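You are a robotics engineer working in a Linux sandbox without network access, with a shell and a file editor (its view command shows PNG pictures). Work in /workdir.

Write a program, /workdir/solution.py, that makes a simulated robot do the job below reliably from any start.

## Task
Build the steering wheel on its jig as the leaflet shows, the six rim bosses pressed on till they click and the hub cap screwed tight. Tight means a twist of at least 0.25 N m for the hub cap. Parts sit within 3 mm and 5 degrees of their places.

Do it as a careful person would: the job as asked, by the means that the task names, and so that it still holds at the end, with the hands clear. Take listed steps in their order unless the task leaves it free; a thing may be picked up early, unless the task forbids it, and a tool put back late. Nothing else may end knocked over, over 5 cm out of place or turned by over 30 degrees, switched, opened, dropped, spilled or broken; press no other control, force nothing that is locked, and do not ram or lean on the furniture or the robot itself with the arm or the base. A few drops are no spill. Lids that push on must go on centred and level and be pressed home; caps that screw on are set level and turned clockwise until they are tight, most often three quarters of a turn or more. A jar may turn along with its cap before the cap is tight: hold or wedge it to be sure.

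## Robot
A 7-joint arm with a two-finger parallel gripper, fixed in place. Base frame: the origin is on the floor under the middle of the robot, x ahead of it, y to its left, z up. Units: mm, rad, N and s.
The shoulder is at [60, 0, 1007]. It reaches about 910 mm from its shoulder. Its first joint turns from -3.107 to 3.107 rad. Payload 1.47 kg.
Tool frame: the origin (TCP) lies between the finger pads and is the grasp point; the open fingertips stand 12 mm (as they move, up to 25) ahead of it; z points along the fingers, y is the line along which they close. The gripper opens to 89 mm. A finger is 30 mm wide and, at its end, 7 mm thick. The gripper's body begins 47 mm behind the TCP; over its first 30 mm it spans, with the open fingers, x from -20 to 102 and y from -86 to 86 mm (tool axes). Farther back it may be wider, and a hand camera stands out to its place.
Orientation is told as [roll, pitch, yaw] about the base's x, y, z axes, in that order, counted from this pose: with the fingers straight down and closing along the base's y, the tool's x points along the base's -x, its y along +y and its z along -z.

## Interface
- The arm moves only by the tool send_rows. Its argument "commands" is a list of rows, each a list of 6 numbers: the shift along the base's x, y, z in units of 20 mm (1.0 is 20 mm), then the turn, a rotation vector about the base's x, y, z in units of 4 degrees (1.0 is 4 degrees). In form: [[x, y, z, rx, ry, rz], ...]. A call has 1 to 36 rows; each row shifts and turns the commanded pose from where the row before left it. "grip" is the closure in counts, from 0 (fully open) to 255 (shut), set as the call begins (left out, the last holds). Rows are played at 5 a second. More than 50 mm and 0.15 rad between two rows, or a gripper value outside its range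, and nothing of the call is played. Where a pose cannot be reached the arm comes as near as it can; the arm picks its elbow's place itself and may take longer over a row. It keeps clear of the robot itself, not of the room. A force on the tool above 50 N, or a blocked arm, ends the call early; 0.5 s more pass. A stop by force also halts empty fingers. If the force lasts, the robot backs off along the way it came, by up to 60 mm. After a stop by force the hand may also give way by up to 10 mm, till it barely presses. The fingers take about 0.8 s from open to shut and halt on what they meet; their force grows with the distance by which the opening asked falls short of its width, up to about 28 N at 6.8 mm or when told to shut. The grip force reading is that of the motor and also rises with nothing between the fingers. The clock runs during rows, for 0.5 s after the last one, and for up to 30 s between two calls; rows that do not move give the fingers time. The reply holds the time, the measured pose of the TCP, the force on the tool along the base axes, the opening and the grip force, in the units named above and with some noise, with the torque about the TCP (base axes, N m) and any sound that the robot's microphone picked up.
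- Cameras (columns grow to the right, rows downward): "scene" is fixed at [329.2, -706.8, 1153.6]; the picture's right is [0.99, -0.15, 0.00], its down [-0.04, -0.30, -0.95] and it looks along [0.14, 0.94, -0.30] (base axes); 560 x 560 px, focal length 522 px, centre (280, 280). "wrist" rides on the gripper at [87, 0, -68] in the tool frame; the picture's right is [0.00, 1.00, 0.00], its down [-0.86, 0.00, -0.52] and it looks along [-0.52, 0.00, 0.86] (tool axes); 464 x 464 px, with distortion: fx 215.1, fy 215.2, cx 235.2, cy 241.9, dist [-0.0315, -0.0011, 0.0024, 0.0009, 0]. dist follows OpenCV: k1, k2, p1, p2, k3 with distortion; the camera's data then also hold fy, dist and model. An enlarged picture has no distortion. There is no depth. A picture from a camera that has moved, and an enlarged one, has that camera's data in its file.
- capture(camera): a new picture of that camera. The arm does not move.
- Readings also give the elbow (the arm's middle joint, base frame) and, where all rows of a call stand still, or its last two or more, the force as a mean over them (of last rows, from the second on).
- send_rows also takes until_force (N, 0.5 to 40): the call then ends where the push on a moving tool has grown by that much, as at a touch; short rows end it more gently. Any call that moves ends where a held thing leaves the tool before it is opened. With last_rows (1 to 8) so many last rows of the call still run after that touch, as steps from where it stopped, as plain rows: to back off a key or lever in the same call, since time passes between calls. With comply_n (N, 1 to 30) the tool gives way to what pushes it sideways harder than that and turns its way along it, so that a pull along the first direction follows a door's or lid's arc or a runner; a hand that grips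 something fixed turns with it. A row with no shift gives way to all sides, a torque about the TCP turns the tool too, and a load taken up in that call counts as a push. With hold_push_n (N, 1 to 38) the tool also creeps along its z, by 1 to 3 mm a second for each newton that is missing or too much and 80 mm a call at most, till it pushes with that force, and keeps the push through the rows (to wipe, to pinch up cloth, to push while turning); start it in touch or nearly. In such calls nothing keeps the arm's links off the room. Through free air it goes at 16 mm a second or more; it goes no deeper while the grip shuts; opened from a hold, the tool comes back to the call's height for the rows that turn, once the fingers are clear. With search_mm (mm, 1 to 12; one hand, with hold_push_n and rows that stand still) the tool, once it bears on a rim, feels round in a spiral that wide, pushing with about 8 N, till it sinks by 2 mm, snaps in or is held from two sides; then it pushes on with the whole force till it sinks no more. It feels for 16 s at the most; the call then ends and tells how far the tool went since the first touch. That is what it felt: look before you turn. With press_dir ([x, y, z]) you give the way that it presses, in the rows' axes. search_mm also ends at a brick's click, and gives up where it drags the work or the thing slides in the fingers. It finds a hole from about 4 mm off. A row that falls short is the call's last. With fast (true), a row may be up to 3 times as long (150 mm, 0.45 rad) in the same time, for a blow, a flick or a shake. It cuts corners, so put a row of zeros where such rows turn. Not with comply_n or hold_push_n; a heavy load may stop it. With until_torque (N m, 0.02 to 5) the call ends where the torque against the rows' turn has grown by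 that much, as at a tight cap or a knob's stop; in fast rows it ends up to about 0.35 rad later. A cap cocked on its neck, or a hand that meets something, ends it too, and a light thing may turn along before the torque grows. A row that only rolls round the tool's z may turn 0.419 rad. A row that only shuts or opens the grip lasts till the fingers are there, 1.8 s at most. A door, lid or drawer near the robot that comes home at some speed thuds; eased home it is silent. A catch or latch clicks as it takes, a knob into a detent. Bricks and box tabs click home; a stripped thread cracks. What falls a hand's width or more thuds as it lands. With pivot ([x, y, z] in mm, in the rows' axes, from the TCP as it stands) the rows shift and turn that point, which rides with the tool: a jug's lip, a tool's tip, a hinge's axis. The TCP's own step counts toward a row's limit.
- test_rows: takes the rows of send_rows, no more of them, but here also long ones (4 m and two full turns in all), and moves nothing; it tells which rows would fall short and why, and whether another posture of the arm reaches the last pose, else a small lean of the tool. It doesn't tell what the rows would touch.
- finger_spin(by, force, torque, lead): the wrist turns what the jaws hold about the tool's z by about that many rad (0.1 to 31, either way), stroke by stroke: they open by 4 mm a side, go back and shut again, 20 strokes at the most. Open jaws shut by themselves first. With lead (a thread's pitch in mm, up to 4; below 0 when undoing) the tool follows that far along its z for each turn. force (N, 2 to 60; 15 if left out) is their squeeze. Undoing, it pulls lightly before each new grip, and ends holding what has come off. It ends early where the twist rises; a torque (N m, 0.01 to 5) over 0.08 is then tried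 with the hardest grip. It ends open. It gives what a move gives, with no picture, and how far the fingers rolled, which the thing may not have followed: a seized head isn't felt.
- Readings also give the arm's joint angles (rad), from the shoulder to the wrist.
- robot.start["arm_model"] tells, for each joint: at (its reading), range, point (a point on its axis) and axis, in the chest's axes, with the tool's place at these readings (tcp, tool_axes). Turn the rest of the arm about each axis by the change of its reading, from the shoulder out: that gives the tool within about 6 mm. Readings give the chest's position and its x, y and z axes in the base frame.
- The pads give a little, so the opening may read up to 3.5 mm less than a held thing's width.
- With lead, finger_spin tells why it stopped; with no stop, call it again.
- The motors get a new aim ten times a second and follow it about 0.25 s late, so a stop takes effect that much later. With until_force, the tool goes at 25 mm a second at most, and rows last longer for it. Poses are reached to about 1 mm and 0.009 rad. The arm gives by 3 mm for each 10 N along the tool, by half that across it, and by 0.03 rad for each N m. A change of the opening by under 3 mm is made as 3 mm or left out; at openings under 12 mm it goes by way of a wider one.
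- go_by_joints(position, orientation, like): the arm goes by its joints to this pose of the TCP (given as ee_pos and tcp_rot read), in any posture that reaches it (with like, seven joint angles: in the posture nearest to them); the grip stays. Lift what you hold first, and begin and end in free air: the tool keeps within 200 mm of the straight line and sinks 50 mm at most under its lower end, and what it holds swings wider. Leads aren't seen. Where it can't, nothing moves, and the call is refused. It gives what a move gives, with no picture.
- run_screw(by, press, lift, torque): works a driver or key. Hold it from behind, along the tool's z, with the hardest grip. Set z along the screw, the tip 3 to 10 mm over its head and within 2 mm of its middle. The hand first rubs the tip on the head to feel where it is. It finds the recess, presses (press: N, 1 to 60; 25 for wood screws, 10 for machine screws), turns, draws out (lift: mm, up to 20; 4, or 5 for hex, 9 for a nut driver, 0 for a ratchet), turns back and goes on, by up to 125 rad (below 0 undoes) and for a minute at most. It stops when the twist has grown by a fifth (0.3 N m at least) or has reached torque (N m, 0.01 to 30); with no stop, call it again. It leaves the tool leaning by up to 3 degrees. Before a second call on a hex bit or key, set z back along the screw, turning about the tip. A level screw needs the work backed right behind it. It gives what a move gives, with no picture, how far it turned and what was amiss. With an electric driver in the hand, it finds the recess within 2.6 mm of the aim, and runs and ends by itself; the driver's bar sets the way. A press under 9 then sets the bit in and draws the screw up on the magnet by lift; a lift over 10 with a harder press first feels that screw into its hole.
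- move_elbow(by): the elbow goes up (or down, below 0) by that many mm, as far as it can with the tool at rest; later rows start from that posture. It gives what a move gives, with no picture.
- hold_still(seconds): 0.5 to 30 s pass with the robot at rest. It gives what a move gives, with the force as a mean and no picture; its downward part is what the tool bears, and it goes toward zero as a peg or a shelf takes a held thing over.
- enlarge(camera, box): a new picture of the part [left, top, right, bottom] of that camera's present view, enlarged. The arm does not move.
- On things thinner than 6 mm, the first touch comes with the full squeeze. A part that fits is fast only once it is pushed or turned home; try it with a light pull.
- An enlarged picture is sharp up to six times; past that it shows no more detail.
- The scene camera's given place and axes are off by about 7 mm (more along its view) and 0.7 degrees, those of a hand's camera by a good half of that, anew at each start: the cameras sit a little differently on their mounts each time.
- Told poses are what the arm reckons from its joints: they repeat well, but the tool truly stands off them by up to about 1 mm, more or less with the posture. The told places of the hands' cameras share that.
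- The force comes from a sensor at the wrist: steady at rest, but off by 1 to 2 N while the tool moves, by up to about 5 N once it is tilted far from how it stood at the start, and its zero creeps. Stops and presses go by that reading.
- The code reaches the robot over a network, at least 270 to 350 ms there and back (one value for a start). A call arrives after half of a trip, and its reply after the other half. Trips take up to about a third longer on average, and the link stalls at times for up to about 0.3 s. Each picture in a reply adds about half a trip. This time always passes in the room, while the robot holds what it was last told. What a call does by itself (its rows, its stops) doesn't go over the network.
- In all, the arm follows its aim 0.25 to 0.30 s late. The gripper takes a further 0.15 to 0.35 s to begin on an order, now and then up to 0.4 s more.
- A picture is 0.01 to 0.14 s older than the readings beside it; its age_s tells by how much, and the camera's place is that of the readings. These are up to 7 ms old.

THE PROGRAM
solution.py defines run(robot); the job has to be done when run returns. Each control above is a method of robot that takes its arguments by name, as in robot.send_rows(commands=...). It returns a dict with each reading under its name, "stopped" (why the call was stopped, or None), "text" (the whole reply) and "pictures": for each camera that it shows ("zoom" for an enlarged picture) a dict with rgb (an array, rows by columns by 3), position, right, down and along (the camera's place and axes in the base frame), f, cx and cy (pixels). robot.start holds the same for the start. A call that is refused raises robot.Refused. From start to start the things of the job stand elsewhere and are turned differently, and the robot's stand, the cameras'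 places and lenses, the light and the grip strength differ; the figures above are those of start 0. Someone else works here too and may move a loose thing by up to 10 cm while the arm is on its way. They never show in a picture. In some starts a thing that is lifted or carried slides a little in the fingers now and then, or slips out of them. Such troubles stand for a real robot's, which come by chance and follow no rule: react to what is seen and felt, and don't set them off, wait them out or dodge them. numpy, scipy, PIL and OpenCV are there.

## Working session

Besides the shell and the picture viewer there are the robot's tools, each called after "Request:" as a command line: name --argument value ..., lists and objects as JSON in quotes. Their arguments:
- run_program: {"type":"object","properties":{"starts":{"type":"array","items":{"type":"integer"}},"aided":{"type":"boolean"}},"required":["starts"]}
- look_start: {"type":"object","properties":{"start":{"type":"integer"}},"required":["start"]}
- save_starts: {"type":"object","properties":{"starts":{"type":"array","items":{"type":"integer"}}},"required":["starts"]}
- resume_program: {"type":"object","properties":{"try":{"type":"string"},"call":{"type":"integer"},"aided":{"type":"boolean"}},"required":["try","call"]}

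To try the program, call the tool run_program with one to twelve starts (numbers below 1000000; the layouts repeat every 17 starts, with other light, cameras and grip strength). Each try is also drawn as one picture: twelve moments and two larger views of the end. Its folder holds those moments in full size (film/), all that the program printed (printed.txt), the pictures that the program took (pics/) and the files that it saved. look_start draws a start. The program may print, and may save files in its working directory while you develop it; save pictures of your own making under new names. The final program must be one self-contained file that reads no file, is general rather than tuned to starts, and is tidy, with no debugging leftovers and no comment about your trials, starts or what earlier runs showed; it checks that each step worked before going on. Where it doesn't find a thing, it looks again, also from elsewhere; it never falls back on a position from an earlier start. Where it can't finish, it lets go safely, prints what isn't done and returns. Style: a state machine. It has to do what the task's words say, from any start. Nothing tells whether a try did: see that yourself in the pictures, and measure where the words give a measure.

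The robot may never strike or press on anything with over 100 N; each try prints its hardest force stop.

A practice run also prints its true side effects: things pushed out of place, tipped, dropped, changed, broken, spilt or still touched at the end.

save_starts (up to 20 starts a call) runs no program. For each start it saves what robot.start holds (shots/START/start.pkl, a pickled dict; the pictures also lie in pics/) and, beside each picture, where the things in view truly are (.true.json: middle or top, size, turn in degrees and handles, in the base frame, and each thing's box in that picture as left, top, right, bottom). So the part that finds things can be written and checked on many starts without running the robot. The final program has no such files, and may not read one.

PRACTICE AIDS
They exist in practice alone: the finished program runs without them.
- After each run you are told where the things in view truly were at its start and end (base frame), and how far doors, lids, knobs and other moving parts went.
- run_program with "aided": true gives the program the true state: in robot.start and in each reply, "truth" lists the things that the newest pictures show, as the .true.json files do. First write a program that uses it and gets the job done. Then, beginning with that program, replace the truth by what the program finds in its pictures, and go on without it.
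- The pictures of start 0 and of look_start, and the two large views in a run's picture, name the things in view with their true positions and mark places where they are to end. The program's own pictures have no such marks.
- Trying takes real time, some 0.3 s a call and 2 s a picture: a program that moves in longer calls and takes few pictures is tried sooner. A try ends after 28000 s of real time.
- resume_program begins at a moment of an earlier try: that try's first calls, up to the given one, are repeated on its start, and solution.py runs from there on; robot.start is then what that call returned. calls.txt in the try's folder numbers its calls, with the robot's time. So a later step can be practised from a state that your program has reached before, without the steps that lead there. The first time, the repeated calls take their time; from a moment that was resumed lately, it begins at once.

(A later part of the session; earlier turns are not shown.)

```bash
cd /workdir/dev; cat p3_view.py p4_kinds.py
```

```text
# ---------------------------------------------------------------- pictures and fitting

class View:
    """A picture with its camera; 'told' is the camera's pose as the robot reckons it."""

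    def __init__(self, picture):
        axes = Rotation.from_matrix(np.array([picture[k] for k in ("right", "down", "along")], float).T)
        self.told = pose(picture["position"], axes.as_rotvec())
        self.focal = float(picture["f"])
        self.centre = np.array([picture["cx"], picture["cy"]], float) - 0.5
        self.rgb = np.asarray(picture["rgb"])[..., :3]
        self.smooth = cv2.GaussianBlur(self.rgb.astype(np.float32), (0, 0), 0.9)
        self.camera, self.tool, self.hand = self.told, None, None

    def pixels(self, seen):
        """The pixels of points given in the camera's frame."""
        return seen[..., :2] / np.maximum(seen[..., 2:], 1.0) * self.focal + self.centre

    def project(self, points):
        return self.pixels(apply(inverse(self.camera), points))

    def inside(self, pixels, margin=0):
        return ((pixels >= margin) & (pixels <= np.array(self.rgb.shape[1::-1]) - 1 - margin)).all(-1)

    def on_level(self, pixels, height):
        """Where the rays through these pixels meet a level plane."""
        pixels = np.atleast_2d(pixels)
        rays = np.c_[(pixels - self.centre) / self.focal, np.ones(len(pixels))] @ self.camera[:3, :3].T
        return self.camera[:3, 3] + rays * ((height - self.camera[2, 3]) / np.minimum(rays[:, 2:], -1e-3))

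    def colours(self, pixels):
        flat = pixels.reshape(len(pixels), -1, 2).astype(np.float32)
        found = cv2.remap(self.smooth, flat[..., 0], flat[..., 1], cv2.INTER_LINEAR, borderMode=cv2.BORDER_REPLICATE)
        return found.reshape(*pixels.shape[:-1], 3)

    @cached_property
    def classes(self):
        """How much each pixel looks like each material, from 0 to 1. The grey bench sets the white."""
        level = np.log(self.smooth + 6)
        tint = level[..., ::2] - level[..., 1:2]
        light = np.percentile(level[..., 1], 80)
        bright = tint[(level[..., 1] >= light - 0.15) & (abs(tint).max(2) < 0.2)]
        white = np.zeros(2)
        for width in (0.3, 0.08, 0.08, 0.08):
            near = bright[np.linalg.norm(bright - white, axis=1) < width]
            white = np.median(near, axis=0) if len(near) else white
        red, blue = np.moveaxis(tint - white, 2, 0)
        margins = {"wood": ((red + 0.75 * blue) / 0.08, (red - 0.08) / 0.1),
                   "brass": ((-0.5 * blue - red - 0.02) / 0.05, (-blue - 0.15) / 0.1),
                   "green": ((-red - 0.2 * blue - 0.02) / 0.06, (0.06 - blue) / 0.06, (blue + 0.3) / 0.1),
                   "tan": ((red - 0.05) / 0.05, (-blue - red) / 0.04),
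                   "grey": ((0.16 - np.hypot(red, blue)) / 0.06, (level[..., 1] - light + 0.75) / 0.15)}
        return {name: np.clip(np.min(each, axis=0), 0, 1) for name, each in margins.items()}

    def values(self, chart, points):
        """What a chart over the picture's pixels holds for these points; 0 outside of it."""
        pixels = self.project(points)
        seen = self.inside(pixels)
        columns, rows = np.moveaxis((pixels * seen[..., None] + 0.5).astype(int), -1, 0)
        return chart[rows, columns] * seen

    def shows(self, material, points):
        return self.values(self.classes[material], points)

    def covered(self, things):
        """The pixels on or next to these things, each given as (shape, pose, ...)."""
        mask = np.zeros(self.rgb.shape[:2], np.uint8)
        for shape, frame, *_ in things:
            into = inverse(self.camera) @ frame
            for seen in (apply(into, corners) for corners in shape.corners):
                if seen[:, 2].min() > 5:
                    cv2.fillConvexPoly(mask, cv2.convexHull(np.round(self.pixels(seen)).astype(np.int32)), 1)
        return cv2.dilate(mask, np.ones((5, 5))) > 0

    def contrast(self, pixels, normals, reach):
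        """Edge strength at steps along each normal: (steps, strength, plain slope). Hue counts over shade."""
        steps = np.arange(-np.ceil(reach) - 1.5, np.ceil(reach) + 1.6, 0.5)
        line = pixels[:, None] + normals[:, None] * steps[:, None]
        side = normals[:, None, ::-1] * (1.5, -1.5)
        colour = (self.colours(line - side) + self.colours(line) + self.colours(line + side)) / 3
        change, level = colour[:, 4:] - colour[:, :-4], colour[:, 2:-2].mean(2, keepdims=True) + 14
        hue = unit(colour[:, 2:-2] + 4)
        shade = (change * hue).sum(2, keepdims=True)
        slope = np.sqrt(((change - shade * hue) ** 2).sum(2) + 0.15 * shade[..., 0] ** 2)
        return steps[2:-2], slope / level[..., 0], np.linalg.norm(change, axis=2)


EDGE_STRENGTH = 0.035


@dataclass
class Sight:
    """One shape in one view. 'relation' gives its pose in the camera's frame for the fit's unknowns."""
    view: View
    shape: Shape
    relation: object
    covers: list = field(default_factory=list)
    weight: float = 1.0

    def trace(self, unknowns):
        """Chooses the edge points that can be seen; covers are (shape, pose in the base frame, margin)."""
        relation = self.relation(unknowns)
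        eye = inverse(relation)[:3, 3]
        points, tangents, keep = self.shape.outline(eye)
        seen = apply(relation, points)
        keep &= (seen[:, 2] > 20) & self.view.inside(self.view.pixels(seen), 4)
        keep &= abs((unit(points - eye) * tangents).sum(1)) < 0.93
        keep[keep] = ~self.shape.hides(points[keep], eye, -0.25)
        for shape, frame, margin in self.covers:
            into = inverse(frame) @ self.view.camera
            keep[keep] = ~shape.hides(apply(into, seen[keep]), into[:3, 3], margin)
        self.kept, self.points, self.tangents = keep, points[keep], tangents[keep]

    def place(self, unknowns):
        """Pixels, normals and pixels per mm of the traced points."""
        relation = self.relation(unknowns)
        seen = apply(relation, self.points)
        pixels = self.view.pixels(seen)
        along = unit(self.view.pixels(apply(relation, self.points + 0.1 * self.tangents)) - pixels)
        return pixels, along[:, ::-1] * (1, -1), self.view.focal / np.maximum(seen[:, 2], 1.0)

    def match(self, unknowns, reach):
        """Finds the picture's edge within so many mm of each traced point."""
        pixels, self.normals, self.scale = self.place(unknowns)
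        self.found, self.trust = pixels, np.zeros(len(pixels))
        if not len(pixels):
            return
        span = np.clip(reach * self.scale, 2.0, 45.0)[:, None]
        steps, strength, slope = self.view.contrast(pixels, self.normals, span.max())
        peak = np.zeros(slope.shape, bool)
        peak[:, 1:-1] = (slope[:, 1:-1] >= slope[:, :-2]) & (slope[:, 1:-1] > slope[:, 2:])
        peak &= (abs(steps) <= span) & (strength > EDGE_STRENGTH)
        merit = peak * np.sqrt(np.minimum(strength, 0.4)) * np.exp(-0.7 * (steps / span) ** 2)
        rows, best = np.arange(len(pixels)), np.clip(merit.argmax(1), 1, len(steps) - 2)
        before, at, after = (slope[rows, best + k] for k in (-1, 0, 1))
        offset = steps[best] + 0.25 * np.clip((before - after) / np.minimum(before - 2 * at + after, -1e-6), -1, 1)
        self.found = pixels + self.normals * offset[:, None]
        self.trust = (merit[rows, best] > 0) * np.minimum(strength[rows, best] / 0.12, 1.0)

    def misses(self, unknowns):
        """How far, in mm, each traced point lies off the edge that was found for it."""
        pixels = self.view.pixels(apply(self.relation(unknowns), self.points))
        return ((pixels - self.found) * self.normals).sum(1) / self.scale

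    def support(self, unknowns):
        """The share of the traced points that lie on an edge of the picture."""
        near = abs(self.misses(unknowns)) < np.maximum(0.6, 1.0 / self.scale)
        return float((near & (self.trust > 0)).sum() / max(len(near), 20))


def fit(sights, spread, reaches, start=None):
    """Robust least squares over the sights' edges. 'spread' tells how far each unknown may lie from zero."""
    spread = np.array(spread, float)
    unknowns = np.zeros(len(spread)) if start is None else np.array(start, float)
    for reach in reaches:
        for sight in sights:
            sight.trace(unknowns)
            sight.match(unknowns, reach)
        trust = np.concatenate([sight.trust * sight.weight for sight in sights])
        limit = np.concatenate([np.maximum(0.3 * reach, 0.5 / sight.scale) for sight in sights])

        def misses(values):
            return np.concatenate([sight.misses(values) for sight in sights])

        base = misses(unknowns)
        slopes = np.array([misses(unknowns + 1e-3 * row) - base for row in np.diag(spread)]).T * 1e3
        step = np.zeros(len(spread))
        for _ in range(6):
            weights = trust / (1 + ((base + slopes @ step) / limit) ** 2) ** 2
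            normal = slopes.T @ (slopes * weights[:, None]) + np.eye(len(spread))
            step = -np.linalg.solve(normal, slopes.T @ (weights * base) + unknowns / spread)
        unknowns = unknowns + step * spread
    return unknowns


def refine(views, shape, frame, about, spread, reaches, covers):
    """Fits a shape's pose by shifts and turns in the frame 'about'; gives the pose and its least support."""
    local = inverse(about) @ frame
    sights = [Sight(view, shape, lambda x, camera=inverse(view.camera) @ about: camera @ pose(x[:3], x[3:]) @ local,
                    [view.hand, *covers]) for view in views]
    x = fit(sights, spread, reaches)
    return about @ pose(x[:3], x[3:]) @ local, min(sight.support(x) for sight in sights)


@dataclass
class Pattern:
    """Where a thing shows which material: probes are (material, weight, points), and the first point is the anchor."""
    probes: list
    turns: np.ndarray
    cell: float = 4.0

    def spot(self, view, level, least=0.55):
        """The poses on a level plane at which the view shows this pattern, with their scores, the best first."""
        material, anchor = self.probes[0][0], np.array(self.probes[0][2][0], float)
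        rows, columns = np.nonzero(view.classes[material] > 0.4)
        seeds = view.on_level(np.c_[columns, rows], level + anchor[2])
        seeds = seeds[np.linalg.norm((seeds - SHOULDER)[:, :2], axis=1) < 1000]
        seeds = seeds[np.unique(np.round(seeds / self.cell), axis=0, return_index=True)[1]]
        scores = np.zeros((len(self.turns), len(seeds)))
        for score, turn in zip(scores, self.turns):
            alive = np.arange(len(seeds))
            for index, (material, weight, points) in enumerate(self.probes):
                spots = seeds[alive, None] + apply(yawed(turn), points - anchor)
                score[alive] += weight * view.shows(material, spots).mean(1)
                alive = alive[score[alive] + sum(max(w, 0) for _, w, _ in self.probes[index + 1:]) >= least]
        found = []
        while scores.size and scores.max() >= least and len(found) < 80:
            best = scores.max()
            turn, seed = np.unravel_index(scores.argmax(), scores.shape)
            change = wrap(self.turns - self.turns[turn])
            alike, near = abs(change) < 0.5, np.linalg.norm(seeds - seeds[seed], axis=1) < 6 * self.cell
            peak = np.maximum(scores[np.ix_(alike, near)] - best + 0.08, 0)
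            place = np.average(seeds[near], 0, peak.sum(0))
            angle = self.turns[turn] + np.average(change[alike], 0, peak.sum(1))
            found.append((best, pose(place, Z * angle) @ pose(-anchor)))
            scores[np.ix_(abs(change) < 0.8, near)] = 0
        return found


def oval(left, up, width, height):
    return [on_leaflet(left + width * x, up + height * y) for x, y, _ in ring(1, 0, 12, 0.26)]


ALL_ROUND = np.radians(np.arange(0, 360, 5))
JIG_PATTERN = Pattern([
    ("green", 0.5, ring(108, 17, 6) + ring(109, 17, 6, 0.09) + ring(109, 17, 6, -0.09)),
    ("tan", 0.5, ring(75, 12, 6, 0.3) + ring(125, 12, 6, SIXTH / 2)),
    ("tan", -0.5, ring(185, 6, 12))], ALL_ROUND, cell=6.0)
LEAFLET_PATTERN = Pattern([
    ("brass", 0.4, [on_leaflet(left + step, up) for left, up in ((27, 70), (156, 62), (-123, 60)) for step in (0, 9, -9)]),
    ("wood", 0.6, oval(24, 68, 51, 37) + oval(-124, 60, 39, 39)),
    ("wood", -0.6, oval(24, 68, 80, 62) + oval(-124, 60, 68, 66))], np.radians(np.arange(0, 360, 2)), cell=3.0)


# ---------------------------------------------------------------- the parts

@dataclass
class Site:
    """Where a part is gripped: the point of contact, the line of closing, and how low the fingertips go."""
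    point: tuple
    angles: tuple
    width: float
    tip_height: float
    floor: float = 1.3
    cost: float = 0.0


@dataclass(eq=False)
class Kind:
    """A kind of part. It is fitted by its first site and 'entry' deep; 'doubts' are moves that change its looks little."""
    name: str
    material: str
    shape: Shape
    pattern: Pattern
    sites: list
    seats: list
    entry: float
    proud: float = 0.0
    round: bool = False
    doubts: tuple = ()

    @cached_property
    def middle(self):
        return (self.shape.hull.min(0) + self.shape.hull.max(0)) / 2

    @cached_property
    def size(self):
        return float(np.linalg.norm(self.shape.hull - self.middle, axis=1).max())


ACROSS, ALONG = (PI / 2, -PI / 2), (0.0, PI)
SPOKE = Kind(
    "spoke", "wood", spoke_shape(),
    Pattern([("wood", 0.65, [(x, 0, 12) for x in (98, 24, 42, 60, 68, 78, 90, 117, 130, 150, 160, 167)]),
             ("wood", 0.35, [(x, y, 8) for x in (99, 115) for y in (19, -19)]),
             ("wood", -1.0, [(x, y, 10) for x in (30, 55, 76, 138, 160) for y in (24, -24)]
              + [(4, 0, 10), (186, 0, 10), (107, 40, 4), (107, -40, 4)])], ALL_ROUND),
    [Site((68.5, 0, 10.1), ACROSS, 16.4, 3.0), Site((33, 0, 16), ACROSS, 18.0, 3.0, cost=0.3),
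     Site((155, 0, 10.1), ACROSS, 18.2, 3.0, cost=3.0)],
    [pose(Z * 18, Z * k * SIXTH) for k in range(6)], entry=13.0,
    doubts=tuple(pose(X * shift) for shift in (4, -4)))
SEGMENT = Kind(
    "rim segment", "wood", segment_shape(),
    Pattern([("wood", 1.0, [(108, 0, 12)] + [(*polar(r, a), 12) for r in (100, 116) for a in (-0.4, -0.2, 0, 0.2, 0.4)]),
             ("wood", -1.0, [(*polar(r, a), 10) for r in (78, 138) for a in (-0.35, 0, 0.35)]
              + [(*polar(108, a), 12) for a in (-0.62, 0.62)])], ALL_ROUND),
    [Site((*polar(107.4, a), 16), (a, a + PI), 29.2, 4.0, cost=4 * abs(a)) for a in (0.0, 0.18, -0.18, 0.34, -0.34)],
    [pose(Z * 18, Z * (k + 0.5) * SIXTH) for k in range(6)], entry=11.0,
    doubts=tuple(yawed(turn) for turn in (0.04, -0.04, 0.08, -0.08)))
BOSS = Kind(
    "rim boss", "brass", boss_shape(),
    Pattern([("brass", 1.0, [(0, 0, 7)] + ring(7, 7, 6)), ("brass", -1.0, ring(25, 5, 8))], np.zeros(1), cell=2.5),
    [Site((0, 0, 7), tuple(np.arange(24) * PI / 12), 27.0, 1.5)],
    [pose((*polar(108, k * SIXTH), 38)) for k in range(6)], entry=6.0, proud=2.0, round=True,
    doubts=(turned_about(Z * 6, X * PI),))
CAP = Kind(
    "hub cap", "brass", cap_shape(),
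    Pattern([("brass", 0.2, [(0, 0, 18)] + ring(8, 18, 4)), ("tan", 0.8, ring(24, 3, 6) + ring(38, 2, 10)),
             ("tan", -0.8, ring(60, 2, 12))], np.zeros(1)),
    [Site((0, 0, 12), tuple((np.arange(6) + 0.5) * SIXTH), 31.2, 5.5, floor=3.5)],
    [pose(Z * 38)], entry=13.0, proud=7.0, round=True, doubts=tuple(yawed(turn) for turn in (0.25, 0.5, -0.25)))
KINDS = (SPOKE, SEGMENT, BOSS, CAP)


@dataclass(eq=False)
class Part:
    kind: Kind
    pose: np.ndarray

    @property
    def middle(self):
        return apply(self.pose, self.kind.middle)

    @property
    def hull(self):
        return apply(self.pose, self.kind.shape.hull)

    def apart(self, frame, weights=(1, 1, 1)):
        """How far the part lies from that pose, at its worst point; a round part's spin doesn't count."""
        spin = heading(inverse(frame) @ self.pose) if self.kind.round else 0.0
        return np.linalg.norm((self.hull - apply(frame @ yawed(spin), self.kind.shape.hull)) * weights, axis=1).max()


LYING = (10, 10, 1e-3, 1e-5, 1e-5, 0.2)         # how freely a pose is fitted: shifts, then turns
ANYHOW = (5, 5, 5, 0.1, 0.1, 0.1)
IN_HAND = (4, 1.5, 4, 0.08, 0.15, 0.05)
IN_PLACE = (1.5, 1.5, 1e-3, 1e-5, 1e-5, 0.005)
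COARSE, FINE = (8, 5, 3, 2, 1.2, 0.8), (3, 2, 1.2, 0.8)
POOR_FIT, FAIR_FIT, GOOD_FIT, SURE_FIT = 0.45, 0.6, 0.78, 0.9


def locate(views, kind, guesses, about, spread, covers=()):
    """The part's pose that fits the views best, and its support. The first guess wins where others are no better."""
    def improved(best, frame, reaches):
        other = refine(views, kind.shape, frame, about, spread, reaches, covers)
        return other if other[1] > best[1] + 0.02 else best

    best = refine(views, kind.shape, guesses[0], about, spread, FINE[1:], covers)
    for count, guess in enumerate(guesses):
        if best[1] < (GOOD_FIT if count else SURE_FIT):
            best = improved(best, guess, COARSE[1:] if count else COARSE)
    for doubt in kind.doubts:
        if 0.35 < best[1] < SURE_FIT:
            best = improved(best, best[0] @ doubt, FINE)
    return best


def rough_poses(views, charts, kind, place, level):
    """Poses of a part that lies anyhow near this place, one for each way to rest and to point, the likeliest first.

    The charts tell, pixel by pixel, what speaks for the part; random poses are bred toward the best of them.
    """
    random, flock, kept = np.random.default_rng(0), 800, 40
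    points = random.choice(kind.shape.skin, 50, replace=False) - kind.middle
    found = []
    for roll, yaw in product((0, PI, PI / 2, -PI / 2), np.arange(4) * PI / 2):
        rest = Rotation.from_rotvec(X * roll)
        scatter = np.array([10 + kind.size / 4, 10 + kind.size / 4, 12, 0.2, 0.2, 0.6])
        poses = np.tile([*place, 0, 0, yaw], (flock, 1))
        for scale in (1, *0.3 * 0.8 ** np.arange(11)):
            poses += random.normal(size=poses.shape) * scatter * scale
            turns = Rotation.from_euler("xyz", poses[:, 3:]) * rest
            spots = points @ turns.inv().as_matrix() + poses[:, None, :3]
            scores = np.mean([view.values(chart, spots) for view, chart in zip(views, charts)], (0, 2))
            scores -= 0.05 * np.maximum(level - spots[..., 2].min(1), 0) + 0.2 * (poses[:, 3:5] ** 2).sum(1)
            order = np.argsort(-scores)
            poses = np.repeat(poses[order[:kept]], flock // kept, 0)
        found.append((scores.max(), pose(poses[0, :3], turns[order[0]].as_rotvec()) @ pose(-kind.middle)))
    return [frame for _, frame in sorted(found, key=lambda pair: -pair[0])]
```

```bash
cd /workdir/dev; cat p5_arm.py p6_plan.py
```

```text
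# ---------------------------------------------------------------- the arm

ZERO_ORIENTATION = np.diag([-1.0, 1.0, -1.0, 1.0])
POINTING_DOWN = np.diag([1.0, -1.0, -1.0, 1.0])
FULLY_OPEN = 89
STILL = [0.0] * 6


class Setback(Exception):
    """A step didn't work out as it should."""


def reachable(tool, slack=0.0):
    """Whether the arm is long enough for this pose, with its last joint off the ends of its range."""
    x, y, z = -apply(inverse(tool), SHOULDER)
    return np.hypot(z - 247, np.hypot(x, y) - 76) < 640 + slack and abs(np.arctan2(y, x)) < 2.8 + slack / 40


def from_station(azimuth, radius, height, twist=0.0, roll=0.0, pitch=0.0):
    """A tool pose in terms of the arm: with no twist the camera is on the outside; pitch points the fingers to its side."""
    place = SHOULDER * (1, 1, 0) + (*polar(radius, azimuth), height)
    return pose(place, Z * (azimuth + twist)) @ pose(turn=(roll, -pitch, 0)) @ POINTING_DOWN


def azimuth_of(point):
    return np.arctan2(point[1] - SHOULDER[1], point[0] - SHOULDER[0])


def radius_of(point):
    return length(point[:2] - SHOULDER[:2])


def station_of(tool):
    frame = tool @ POINTING_DOWN
    swing = unit(np.cross(frame[2, :3], Z)) * np.arccos(min(1.0, frame[2, 2]))
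    azimuth = azimuth_of(tool[:3, 3])
    twist = wrap(heading(frame @ pose(turn=-swing)) - azimuth)
    return np.array([azimuth, radius_of(tool[:3, 3]), tool[2, 3], twist, swing[0], -swing[1]])


def pointing_down(place, twist):
    return from_station(azimuth_of(place), radius_of(place), place[2], twist)


class Arm:
    """The robot's controls, with the commanded pose and the hand camera's calibration kept track of."""

    def __init__(self, robot):
        self.robot = robot
        self.read(robot.start)
        self.aim = self.tool
        self.lens = View(robot.start["pictures"]["wrist"])
        self.mount = inverse(self.tool) @ self.lens.told
        self.correction = np.eye(4)
        self.heard = ""

    def read(self, reply):
        turn = Rotation.from_euler("xyz", reply["tcp_rot"]).as_rotvec()
        self.tool = pose(reply["ee_pos"], turn) @ ZERO_ORIENTATION
        self.opening = float(reply["opening"])
        self.force = np.array(reply["wrist_force"], float)

    def call(self, name, **arguments):
        try:
            reply = getattr(self.robot, name)(**arguments)
        except self.robot.Refused as refusal:
            raise Setback(f"{name} was refused: {refusal}") from refusal
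        if "ee_pos" in reply:
            self.read(reply)
        self.heard += str(reply.get("heard", ""))
        return reply

    def rows_through(self, targets, pace):
        rows, here = [], self.aim
        for target in targets:
            shift, turn = target[:3, 3] - here[:3, 3], turn_between(here, target)
            count = int(max(length(shift) / pace, length(turn) / 0.14)) + 1
            rows += [[float(value) / count for value in (*shift / 20, *np.degrees(turn) / 4)]] * count
            here = target
        return rows

    def play(self, rows, end, opening=None, **options):
        """Plays rows that lead to the pose 'end' and gives the last reply."""
        if opening is not None:
            options["grip"] = int(np.clip(round((89.3 - opening) / 0.351), 0, 255))
        for first in range(0, len(rows), 36):
            reply = self.call("send_rows", commands=rows[first:first + 36], **options)
            if reply["stopped"]:
                break
        self.aim = self.tool if reply["stopped"] else end
        return reply

    def move(self, *targets, opening=None, pace=46.0, **options):
        """A move through free air; what it misses its end by is partly made up for in the next one."""
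        reply = self.play(self.rows_through(targets, pace), targets[-1], opening, **options)
        if reply["stopped"] or length((self.tool - self.aim)[:3, 3]) > 4:
            self.aim = self.tool
            raise Setback(f"a move fell short: {reply['stopped']}")
        self.aim = shifted(self.aim, 0.4 * (self.tool - self.aim)[:3, 3])

    def back_off(self, shift):
        """A short way out of trouble; the next move starts from wherever it ends."""
        end = shifted(self.aim, shift)
        self.play(self.rows_through([end], 12.0) + [STILL], end)
        self.aim = self.tool

    def feel(self, target, force, pace=4.0):
        """A move that ends at a touch; gives the reply."""
        start, way = self.aim, unit((target - self.aim)[:3, 3])
        reply = self.play(self.rows_through([target], pace), target, until_force=force)
        if reply["stopped"]:
            self.aim = shifted(start, way * (way @ (self.tool - start)[:3, 3]))
        return reply

    def push_down(self, limit, done):
        """From a touch on, pushes ever harder and gives way to the sides, till it is done or the force is at its limit."""
        zero = self.force
        for _ in range(16):
            force = self.force - zero
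            if done() or force[2] > limit - 1.5 or length(force) > limit + 2:
                break
            depth = min(3.5, (limit - force[2]) / 2.8)
            target = shifted(self.aim, (*force[:2] / 6, -depth))
            self.play(self.rows_through([target], 2.0) + [STILL], target)

    def grip(self, opening):
        self.play([STILL], self.aim, opening)

    def swing_to(self, tool):
        """Goes by the joints into the posture with the elbow up."""
        azimuth, _, _, twist, _, _ = station_of(tool)
        orientation = Rotation.from_matrix((tool @ ZERO_ORIENTATION)[:3, :3]).as_euler("xyz")
        self.call("go_by_joints", position=tool[:3, 3].tolist(), orientation=orientation.tolist(),
                  like=[float(azimuth), 0.0, 0.0, 1.9, 0.0, 1.2, float(-twist)])
        self.aim = self.tool

    def look(self, points=None):
        """A picture from the hand's camera, enlarged to show these points, or else all of its view."""
        size = min(self.lens.rgb.shape[:2])
        box = [0, 0, size, size]
        if points is not None:
            self.lens.camera = self.tool @ self.mount @ self.correction
            pixels = np.clip(self.lens.project(points), 0, size)
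            side = int(np.clip(1.1 * np.ptp(pixels, axis=0).max() + 16, size / 6 + 1, size))
            left, top = np.clip((pixels.min(0) + pixels.max(0) - side) / 2, 0, size - side).astype(int).tolist()
            box = [left, top, left + side, top + side]
        view = View(self.call("enlarge", camera="wrist", box=box)["pictures"]["zoom"])
        self.mount[:3, 3] += 0.25 * (inverse(self.tool) @ view.told - self.mount)[:3, 3]
        self.tool = view.told @ inverse(self.mount)
        view.camera, view.tool = view.told @ self.correction, self.tool
        view.hand = (hand_shape(round(self.opening)), self.tool, 1.5)
        return view


# ---------------------------------------------------------------- planning

HOVER = 70.0            # how far the hand stands back from a grasp to look
TRAVEL_HEIGHT = 60.0    # over the bench; the wheel and all loose parts are lower
TILTS = np.radians([0, 5, 9, 13, 17, 21, 25, 30, 35, 40, 45])


@dataclass
class Grasp:
    part: Part
    site: Site
    angle: float
    tool: np.ndarray
    width: float
    opening: int
    cost: float

    @property
    def hover(self):
        return self.tool @ pose(-Z * HOVER)

    def squared(self, held):
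        """How a part that lay so between the open fingers lies once the pads have turned it square."""
        line = held[:3, :3] @ (*polar(1.0, self.angle), 0)
        turn = np.cross(line, Y * np.sign(line[1]))
        return turned_about(apply(held, self.site.point), unit(turn) * np.arcsin(length(turn))) @ held


@dataclass(eq=False)
class Seat:
    """A place on the wheel, as a pose in the jig's frame."""
    kind: Kind
    index: int
    pose: np.ndarray
    cost: float = 0.0


class Bench:
    """What is known of the bench, and the plans that follow from it."""

    def __init__(self):
        self.jig = self.leaflet = None
        self.wheel = JIG
        self.filled = []
        self.loose = []
        self.ground = []

    @property
    def level(self):
        return self.jig[2, 3]

    @property
    def clear_height(self):
        """The height above which nothing is in the way."""
        return max([self.level + TRAVEL_HEIGHT] + [part.hull[:, 2].max() + 10 for part in self.loose])

    def free_seats(self, kind):
        taken = [seat.index for seat in self.filled if seat.kind is kind]
        return [Seat(kind, index, frame) for index, frame in enumerate(kind.seats) if index not in taken]

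    def due(self):
        """The kind of part that the leaflet asks for next."""
        return next(filter(self.free_seats, KINDS), None)

    def unaccounted(self, kind):
        return len(self.free_seats(kind)) > sum(part.kind is kind for part in self.loose)

    def on_seat(self, seat):
        return Part(seat.kind, self.jig @ seat.pose)

    def seat_under(self, part):
        """The free seat that the part lies on, home or not yet pressed or screwed down, if any."""
        return next((seat for seat in self.free_seats(part.kind) for proud in (0, 0.5, 1)
                     if part.apart(shifted(self.on_seat(seat).pose, Z * proud * part.kind.proud)) < 3), None)

    def set_filled(self, seats):
        self.filled, self.wheel = seats, Shape()
        self.wheel.add(JIG, np.eye(4))
        for seat in seats:
            self.wheel.add(seat.kind.shape, seat.pose)

    def surrounded(self, view, place, radius):
        """Whether the view shows the bench or the jig round this place."""
        around = place + ring(radius, -10, 16)
        return radius_of(place) < 930 and np.maximum(view.shows("grey", around), view.shows("tan", around)).mean() > 0.4

    def could_lie(self, part, view):
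        """Whether a part that seems to be there is neither a known thing nor a drawing on the leaflet."""
        middle = part.middle[None]
        if self.leaflet is not None:
            into = inverse(self.leaflet)
            if LEAFLET.hides(apply(into, middle), (into @ view.camera)[:3, 3], 0)[0]:
                return False
        return self.surrounded(view, part.middle, part.kind.size + 12) and self.unaccounted(part.kind) and self.room(middle) > 6

    def evidence(self, view, kind):
        """What each pixel says for (1) or against (-1) a further part of this kind; known things say little."""
        alike = [part for part in self.loose + [self.on_seat(seat) for seat in self.filled] if part.kind.material == kind.material]
        known = [(part.kind.shape, part.pose) for part in alike] + [(HUB, self.jig)] * (kind.material == "wood")
        chart = 2 * view.classes[kind.material] - 1
        chart = np.where(view.covered(known), np.minimum(chart, 0.2), chart)
        return np.where(view.covered([view.hand] + [(LEAFLET, self.leaflet)] * (self.leaflet is not None)), 0, chart)

    def suspects(self, view, kind):
        """The places where the view shows more of this kind's material than is known, the largest first."""
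        patches = cv2.morphologyEx(np.uint8(self.evidence(view, kind) > 0.3), cv2.MORPH_OPEN, np.ones((4, 4)))
        _, _, sizes, centres = cv2.connectedComponentsWithStats(cv2.morphologyEx(patches, cv2.MORPH_CLOSE, np.ones((15, 15))))
        places = view.on_level(centres[1:], self.level + 20)
        areas = sizes[1:, cv2.CC_STAT_AREA] * (np.linalg.norm(places - view.camera[:3, 3], axis=1) / view.focal) ** 2
        return [place for area, place in sorted(zip(areas, places), key=lambda pair: -pair[0])
                if 150 < area < 9000 and (length(place - self.jig[:3, 3]) < 170 or self.surrounded(view, place, kind.size + 20))]

    def find_anyhow(self, views, kind, place):
        """The part that best explains the views of this place, in whatever pose, and the support for it."""
        charts = [cv2.GaussianBlur(np.float32(self.evidence(view, kind)), (0, 0), 4) for view in views]
        best = (None, 0.0)
        for frame in rough_poses(views, charts, kind, place, self.level)[:8]:
            if best[1] < GOOD_FIT:
                frame, support = locate(views, kind, [frame], pose(apply(frame, kind.middle)), ANYHOW, self.covers())
                if support > best[1] and self.room(apply(frame, kind.middle)[None]) > -2:
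                    best = (Part(kind, frame), support)
        return best

    def forget_near(self, place):
        self.loose = [part for part in self.loose if length((part.middle - place)[:2]) > 150 + part.kind.size]

    def in_the_way(self, part):
        """Whether the part lies on the jig, or where the handle of a spoke is still to come."""
        skin = apply(inverse(self.jig) @ part.pose, part.kind.shape.skin)
        for seat in self.free_seats(SPOKE):
            x, y, z = apply(inverse(seat.pose), skin).T
            if ((x > 120) & (x < 176) & (abs(y) < 13) & (z > -4)).any():
                return True
        return np.linalg.norm(skin[:, :2], axis=1).min() < 135

    def covers(self, but=None):
        """All that may hide a thing in a picture."""
        things = [(self.wheel, self.jig, 0.0)] + [(p.kind.shape, p.pose, 0.0) for p in self.loose if p is not but]
        return things + ([] if self.leaflet is None else [(LEAFLET, self.leaflet, 0.0)])

    def room_above(self, points):
        """The clearance, beyond a safe margin, from the leaflet and from the robot's own column."""
        room = np.linalg.norm((points - SHOULDER)[:, :2], axis=1).min() - 95
        if self.leaflet is not None:
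            room = min(room, LEAFLET.clearance(apply(inverse(self.leaflet), points)) - 12)
        return room

    def room(self, points, but=None):
        """The clearance of these points from everything on the bench."""
        room, low = self.room_above(points) + 4, points[points[:, 2] < self.clear_height + 15]
        things = [(self.wheel, self.jig, self.jig[:3, 3], 175)]
        things += [(p.kind.shape, p.pose, p.middle, p.kind.size) for p in self.loose if p is not but]
        for shape, frame, middle, size in things:
            near = low[np.linalg.norm(low - middle, axis=1) < size + 30]
            room = min(room, shape.clearance(apply(inverse(frame), near), 22.0) if len(near) else 30.0)
        return room

    def hand_room(self, tool, opening, but=None):
        return self.room(apply(tool, hand_points(opening)), but)

    def grasps_at(self, part, site, angle, z):
        """Grasps with the fingers along z: wide or narrow on their way in, as deep as the bench allows or shallower."""
        contact, tip, floor = apply(part.pose, site.point), fingertip(site.width), self.level + site.floor
        on_edge = part.kind.round and lean(part.pose) > 1.0
        y = unit(np.cross(z, part.pose[:3, :3] @ (Z * np.sign(np.cos(angle)) if on_edge else (*polar(1.0, angle + PI / 2), 0))))
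        tool = np.eye(4)
        tool[:3, :3] = np.c_[np.cross(y, z), y, z]
        rise, depth = tool[2, 0], site.point[2] - site.tip_height
        from_corner = (contact[2] - floor) / (abs(rise) - z[2]) if abs(rise) > 0.19 else 15.0
        tool[:3, 3] = contact - tool[:3, :3] @ (np.sign(rise) * min(from_corner - 15, 0), 0, tip - depth)
        if not reachable(tool, 3):
            return
        skin = apply(inverse(tool) @ part.pose, part.kind.shape.skin)
        between = skin[(abs(skin[:, 0]) < 17) & (skin[:, 2] < tip) & (skin[:, 2] > tip - 45), 1]
        if not len(between) or np.ptp(between) > site.width + 11:
            return
        tool = tool @ pose(Y * (between.min() + between.max()) / 2)
        cost = site.cost + 10 * lean(tool) + 5 * abs(y[2]) + 0.3 * abs(station_of(tool)[3])
        width = min(site.width, np.ptp(between))
        for spare in (16, 8):
            opening = int(np.ptp(between) + spare)
            lowest = min(apply(tool, hand_points(gap))[:, 2].min() for gap in (opening, round(width)))
            least = max(floor - lowest, 0) / -z[2]
            for back in (least, least + 4, least + 9.5):
                if depth - back >= 2.5:
                    penalty = 8 / (depth - back) - 8 / depth + (16 - spare) / 12
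                    yield Grasp(part, site, angle, tool @ pose(-Z * back), width, opening, cost + penalty)

    def grasps(self, part, site, tilts):
        """The grasps within reach that meet nothing else: square to a part that leans, then from the least tilt on."""
        outward = azimuth_of(apply(part.pose, site.point))
        square = outward + wrap(heading(part.pose) + site.angles[0] - outward, PI / 2)
        ways = [outward, square] if abs(square - outward) > 0.05 else [outward]
        fans = [[np.array([*polar(np.sin(tilt), way), -np.cos(tilt)]) for way in ways[:1 + bool(tilt)]] for tilt in tilts]
        if 0.05 < lean(part.pose) < 0.7:
            fans.insert(0, [-part.pose[:3, 2] * np.sign(part.pose[2, 2])])
        for fan in fans:
            found = [grasp for z in fan for angle in site.angles for grasp in self.grasps_at(part, site, angle, z)]
            for grasp in sorted(found, key=lambda g: g.cost):
                steps = [(grasp.tool @ pose(-Z * back), grasp.opening) for back in (0, 12, 25, 45)]
                if (reachable(grasp.tool) and reachable(grasp.hover, 2)
                        and all(self.hand_room(*step, part) > 2.5 for step in steps + [(grasp.hover, FULLY_OPEN)])):
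                    yield grasp

    def seat_for(self, kind, held, width):
        """The best free seat for a part that lies so in the hand."""
        seats = []
        for seat, spin in product(self.free_seats(kind), np.arange(24 if kind.round else 1) * PI / 12):
            tool = self.jig @ seat.pose @ yawed(spin) @ inverse(held)
            if reachable(tool) and lean(tool) < 0.3 and tool[2, 2] < 0:
                seats.append(Seat(kind, seat.index, seat.pose @ yawed(spin), abs(station_of(tool)[3])))
        for seat in sorted(seats, key=lambda s: s.cost):
            tool = self.jig @ seat.pose @ inverse(held)
            if (min(self.hand_room(tool, round(width + spare)) for spare in (0, 14)) > 0
                    and self.hand_room(tool @ pose(-Z * HOVER), FULLY_OPEN) > 3):
                return seat
        return None

    def fitting_grasp(self, part):
        """The best grasp by which the part can go straight to a seat."""
        best = None
        for grasp in islice(self.grasps(part, part.kind.sites[0], TILTS[:3]), 2 if part.kind.round else 6):
            seat = self.seat_for(part.kind, inverse(grasp.tool) @ part.pose, grasp.width)
            if seat:
                grasp.cost += seat.cost
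                best = grasp if best is None or grasp.cost < best.cost else best
        return best

    def fetching_grasp(self, part):
        """A grasp that is only good enough to bring the part to a better place."""
        found = [next(self.grasps(part, site, TILTS), None) for site in part.kind.sites]
        return min(filter(None, found), key=lambda g: g.cost, default=None)

    def parking_place(self, part, held, opening):
        """A free place on the bench, where a held part can be set down and then taken properly."""
        kind, ground = part.kind, ConvexHull(np.vstack(self.ground)[:, :2]).equations
        azimuth = azimuth_of(self.jig[:3, 3])
        spots = [from_station(azimuth + along / radius, radius, self.level)[:3, 3]
                 for radius in range(330, 650, 30) for along in range(-750, 751, 30)]
        for spot in sorted(spots, key=lambda spot: length(spot - part.middle) + 0.5 * radius_of(spot)):
            for turn in sorted(np.arange(-6, 6) * PI / 6, key=abs):
                parked = Part(kind, pose(spot, Z * (heading(part.pose) + turn)) @ pose(-kind.middle * (1, 1, 0)))
                tool = parked.pose @ inverse(held)
                if ((parked.hull[:, :2] @ ground[:, :2].T + ground[:, 2]).max() < 0 and reachable(tool, -8)
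                        and np.linalg.norm((parked.hull - self.jig[:3, 3])[:, :2], axis=1).min() > 200
                        and self.room(apply(parked.pose, kind.shape.skin[::4])) > 16
                        and self.hand_room(tool, opening) > 6 and self.hand_room(tool @ pose(-Z * HOVER), opening) > 6
                        and (kind is not self.due() or self.fitting_grasp(parked))):
                    return parked.pose
        return None

    def route(self, start, end, points):
        """Tool poses from start to end: up, round the robot's column and clear of the leaflet, and down."""
        first, last = station_of(start), station_of(end)
        last[0] = first[0] + wrap(last[0] - first[0])
        for station, tool in ((first, start), (last, end)):
            station[2] += max(self.clear_height - apply(tool, points)[:, 2].min(), 0)
        best = (-np.inf, [])
        for limit in (2000, 620, 540, 460, 380):
            inward = [np.minimum(station, (np.inf, limit, np.inf, np.inf, np.inf, np.inf)) for station in (first, last)]
            stations, poses = [first, *inward, last], [from_station(*first)]
            for a, b in zip(stations[:-1], stations[1:]):
                change = b - a
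                distance = length((change[0] * max(a[1], b[1]), change[1], change[2]))
                count = int(np.ceil(max(distance / 45, length((change[0] + change[3], *change[4:])) / 0.135)))
                poses += [from_station(*(a + change * (k + 1) / count)) for k in range(count)]
            room = min(min(self.room_above(apply(tool, points)), 0) - 100 * (not reachable(tool, 6)) for tool in poses)
            best = max(best, (room, poses), key=lambda option: option[0])
            if room >= 0:
                break
        if best[0] < -8:
            raise Setback("there is no free way for the hand")
        return best[1] + [end]
```

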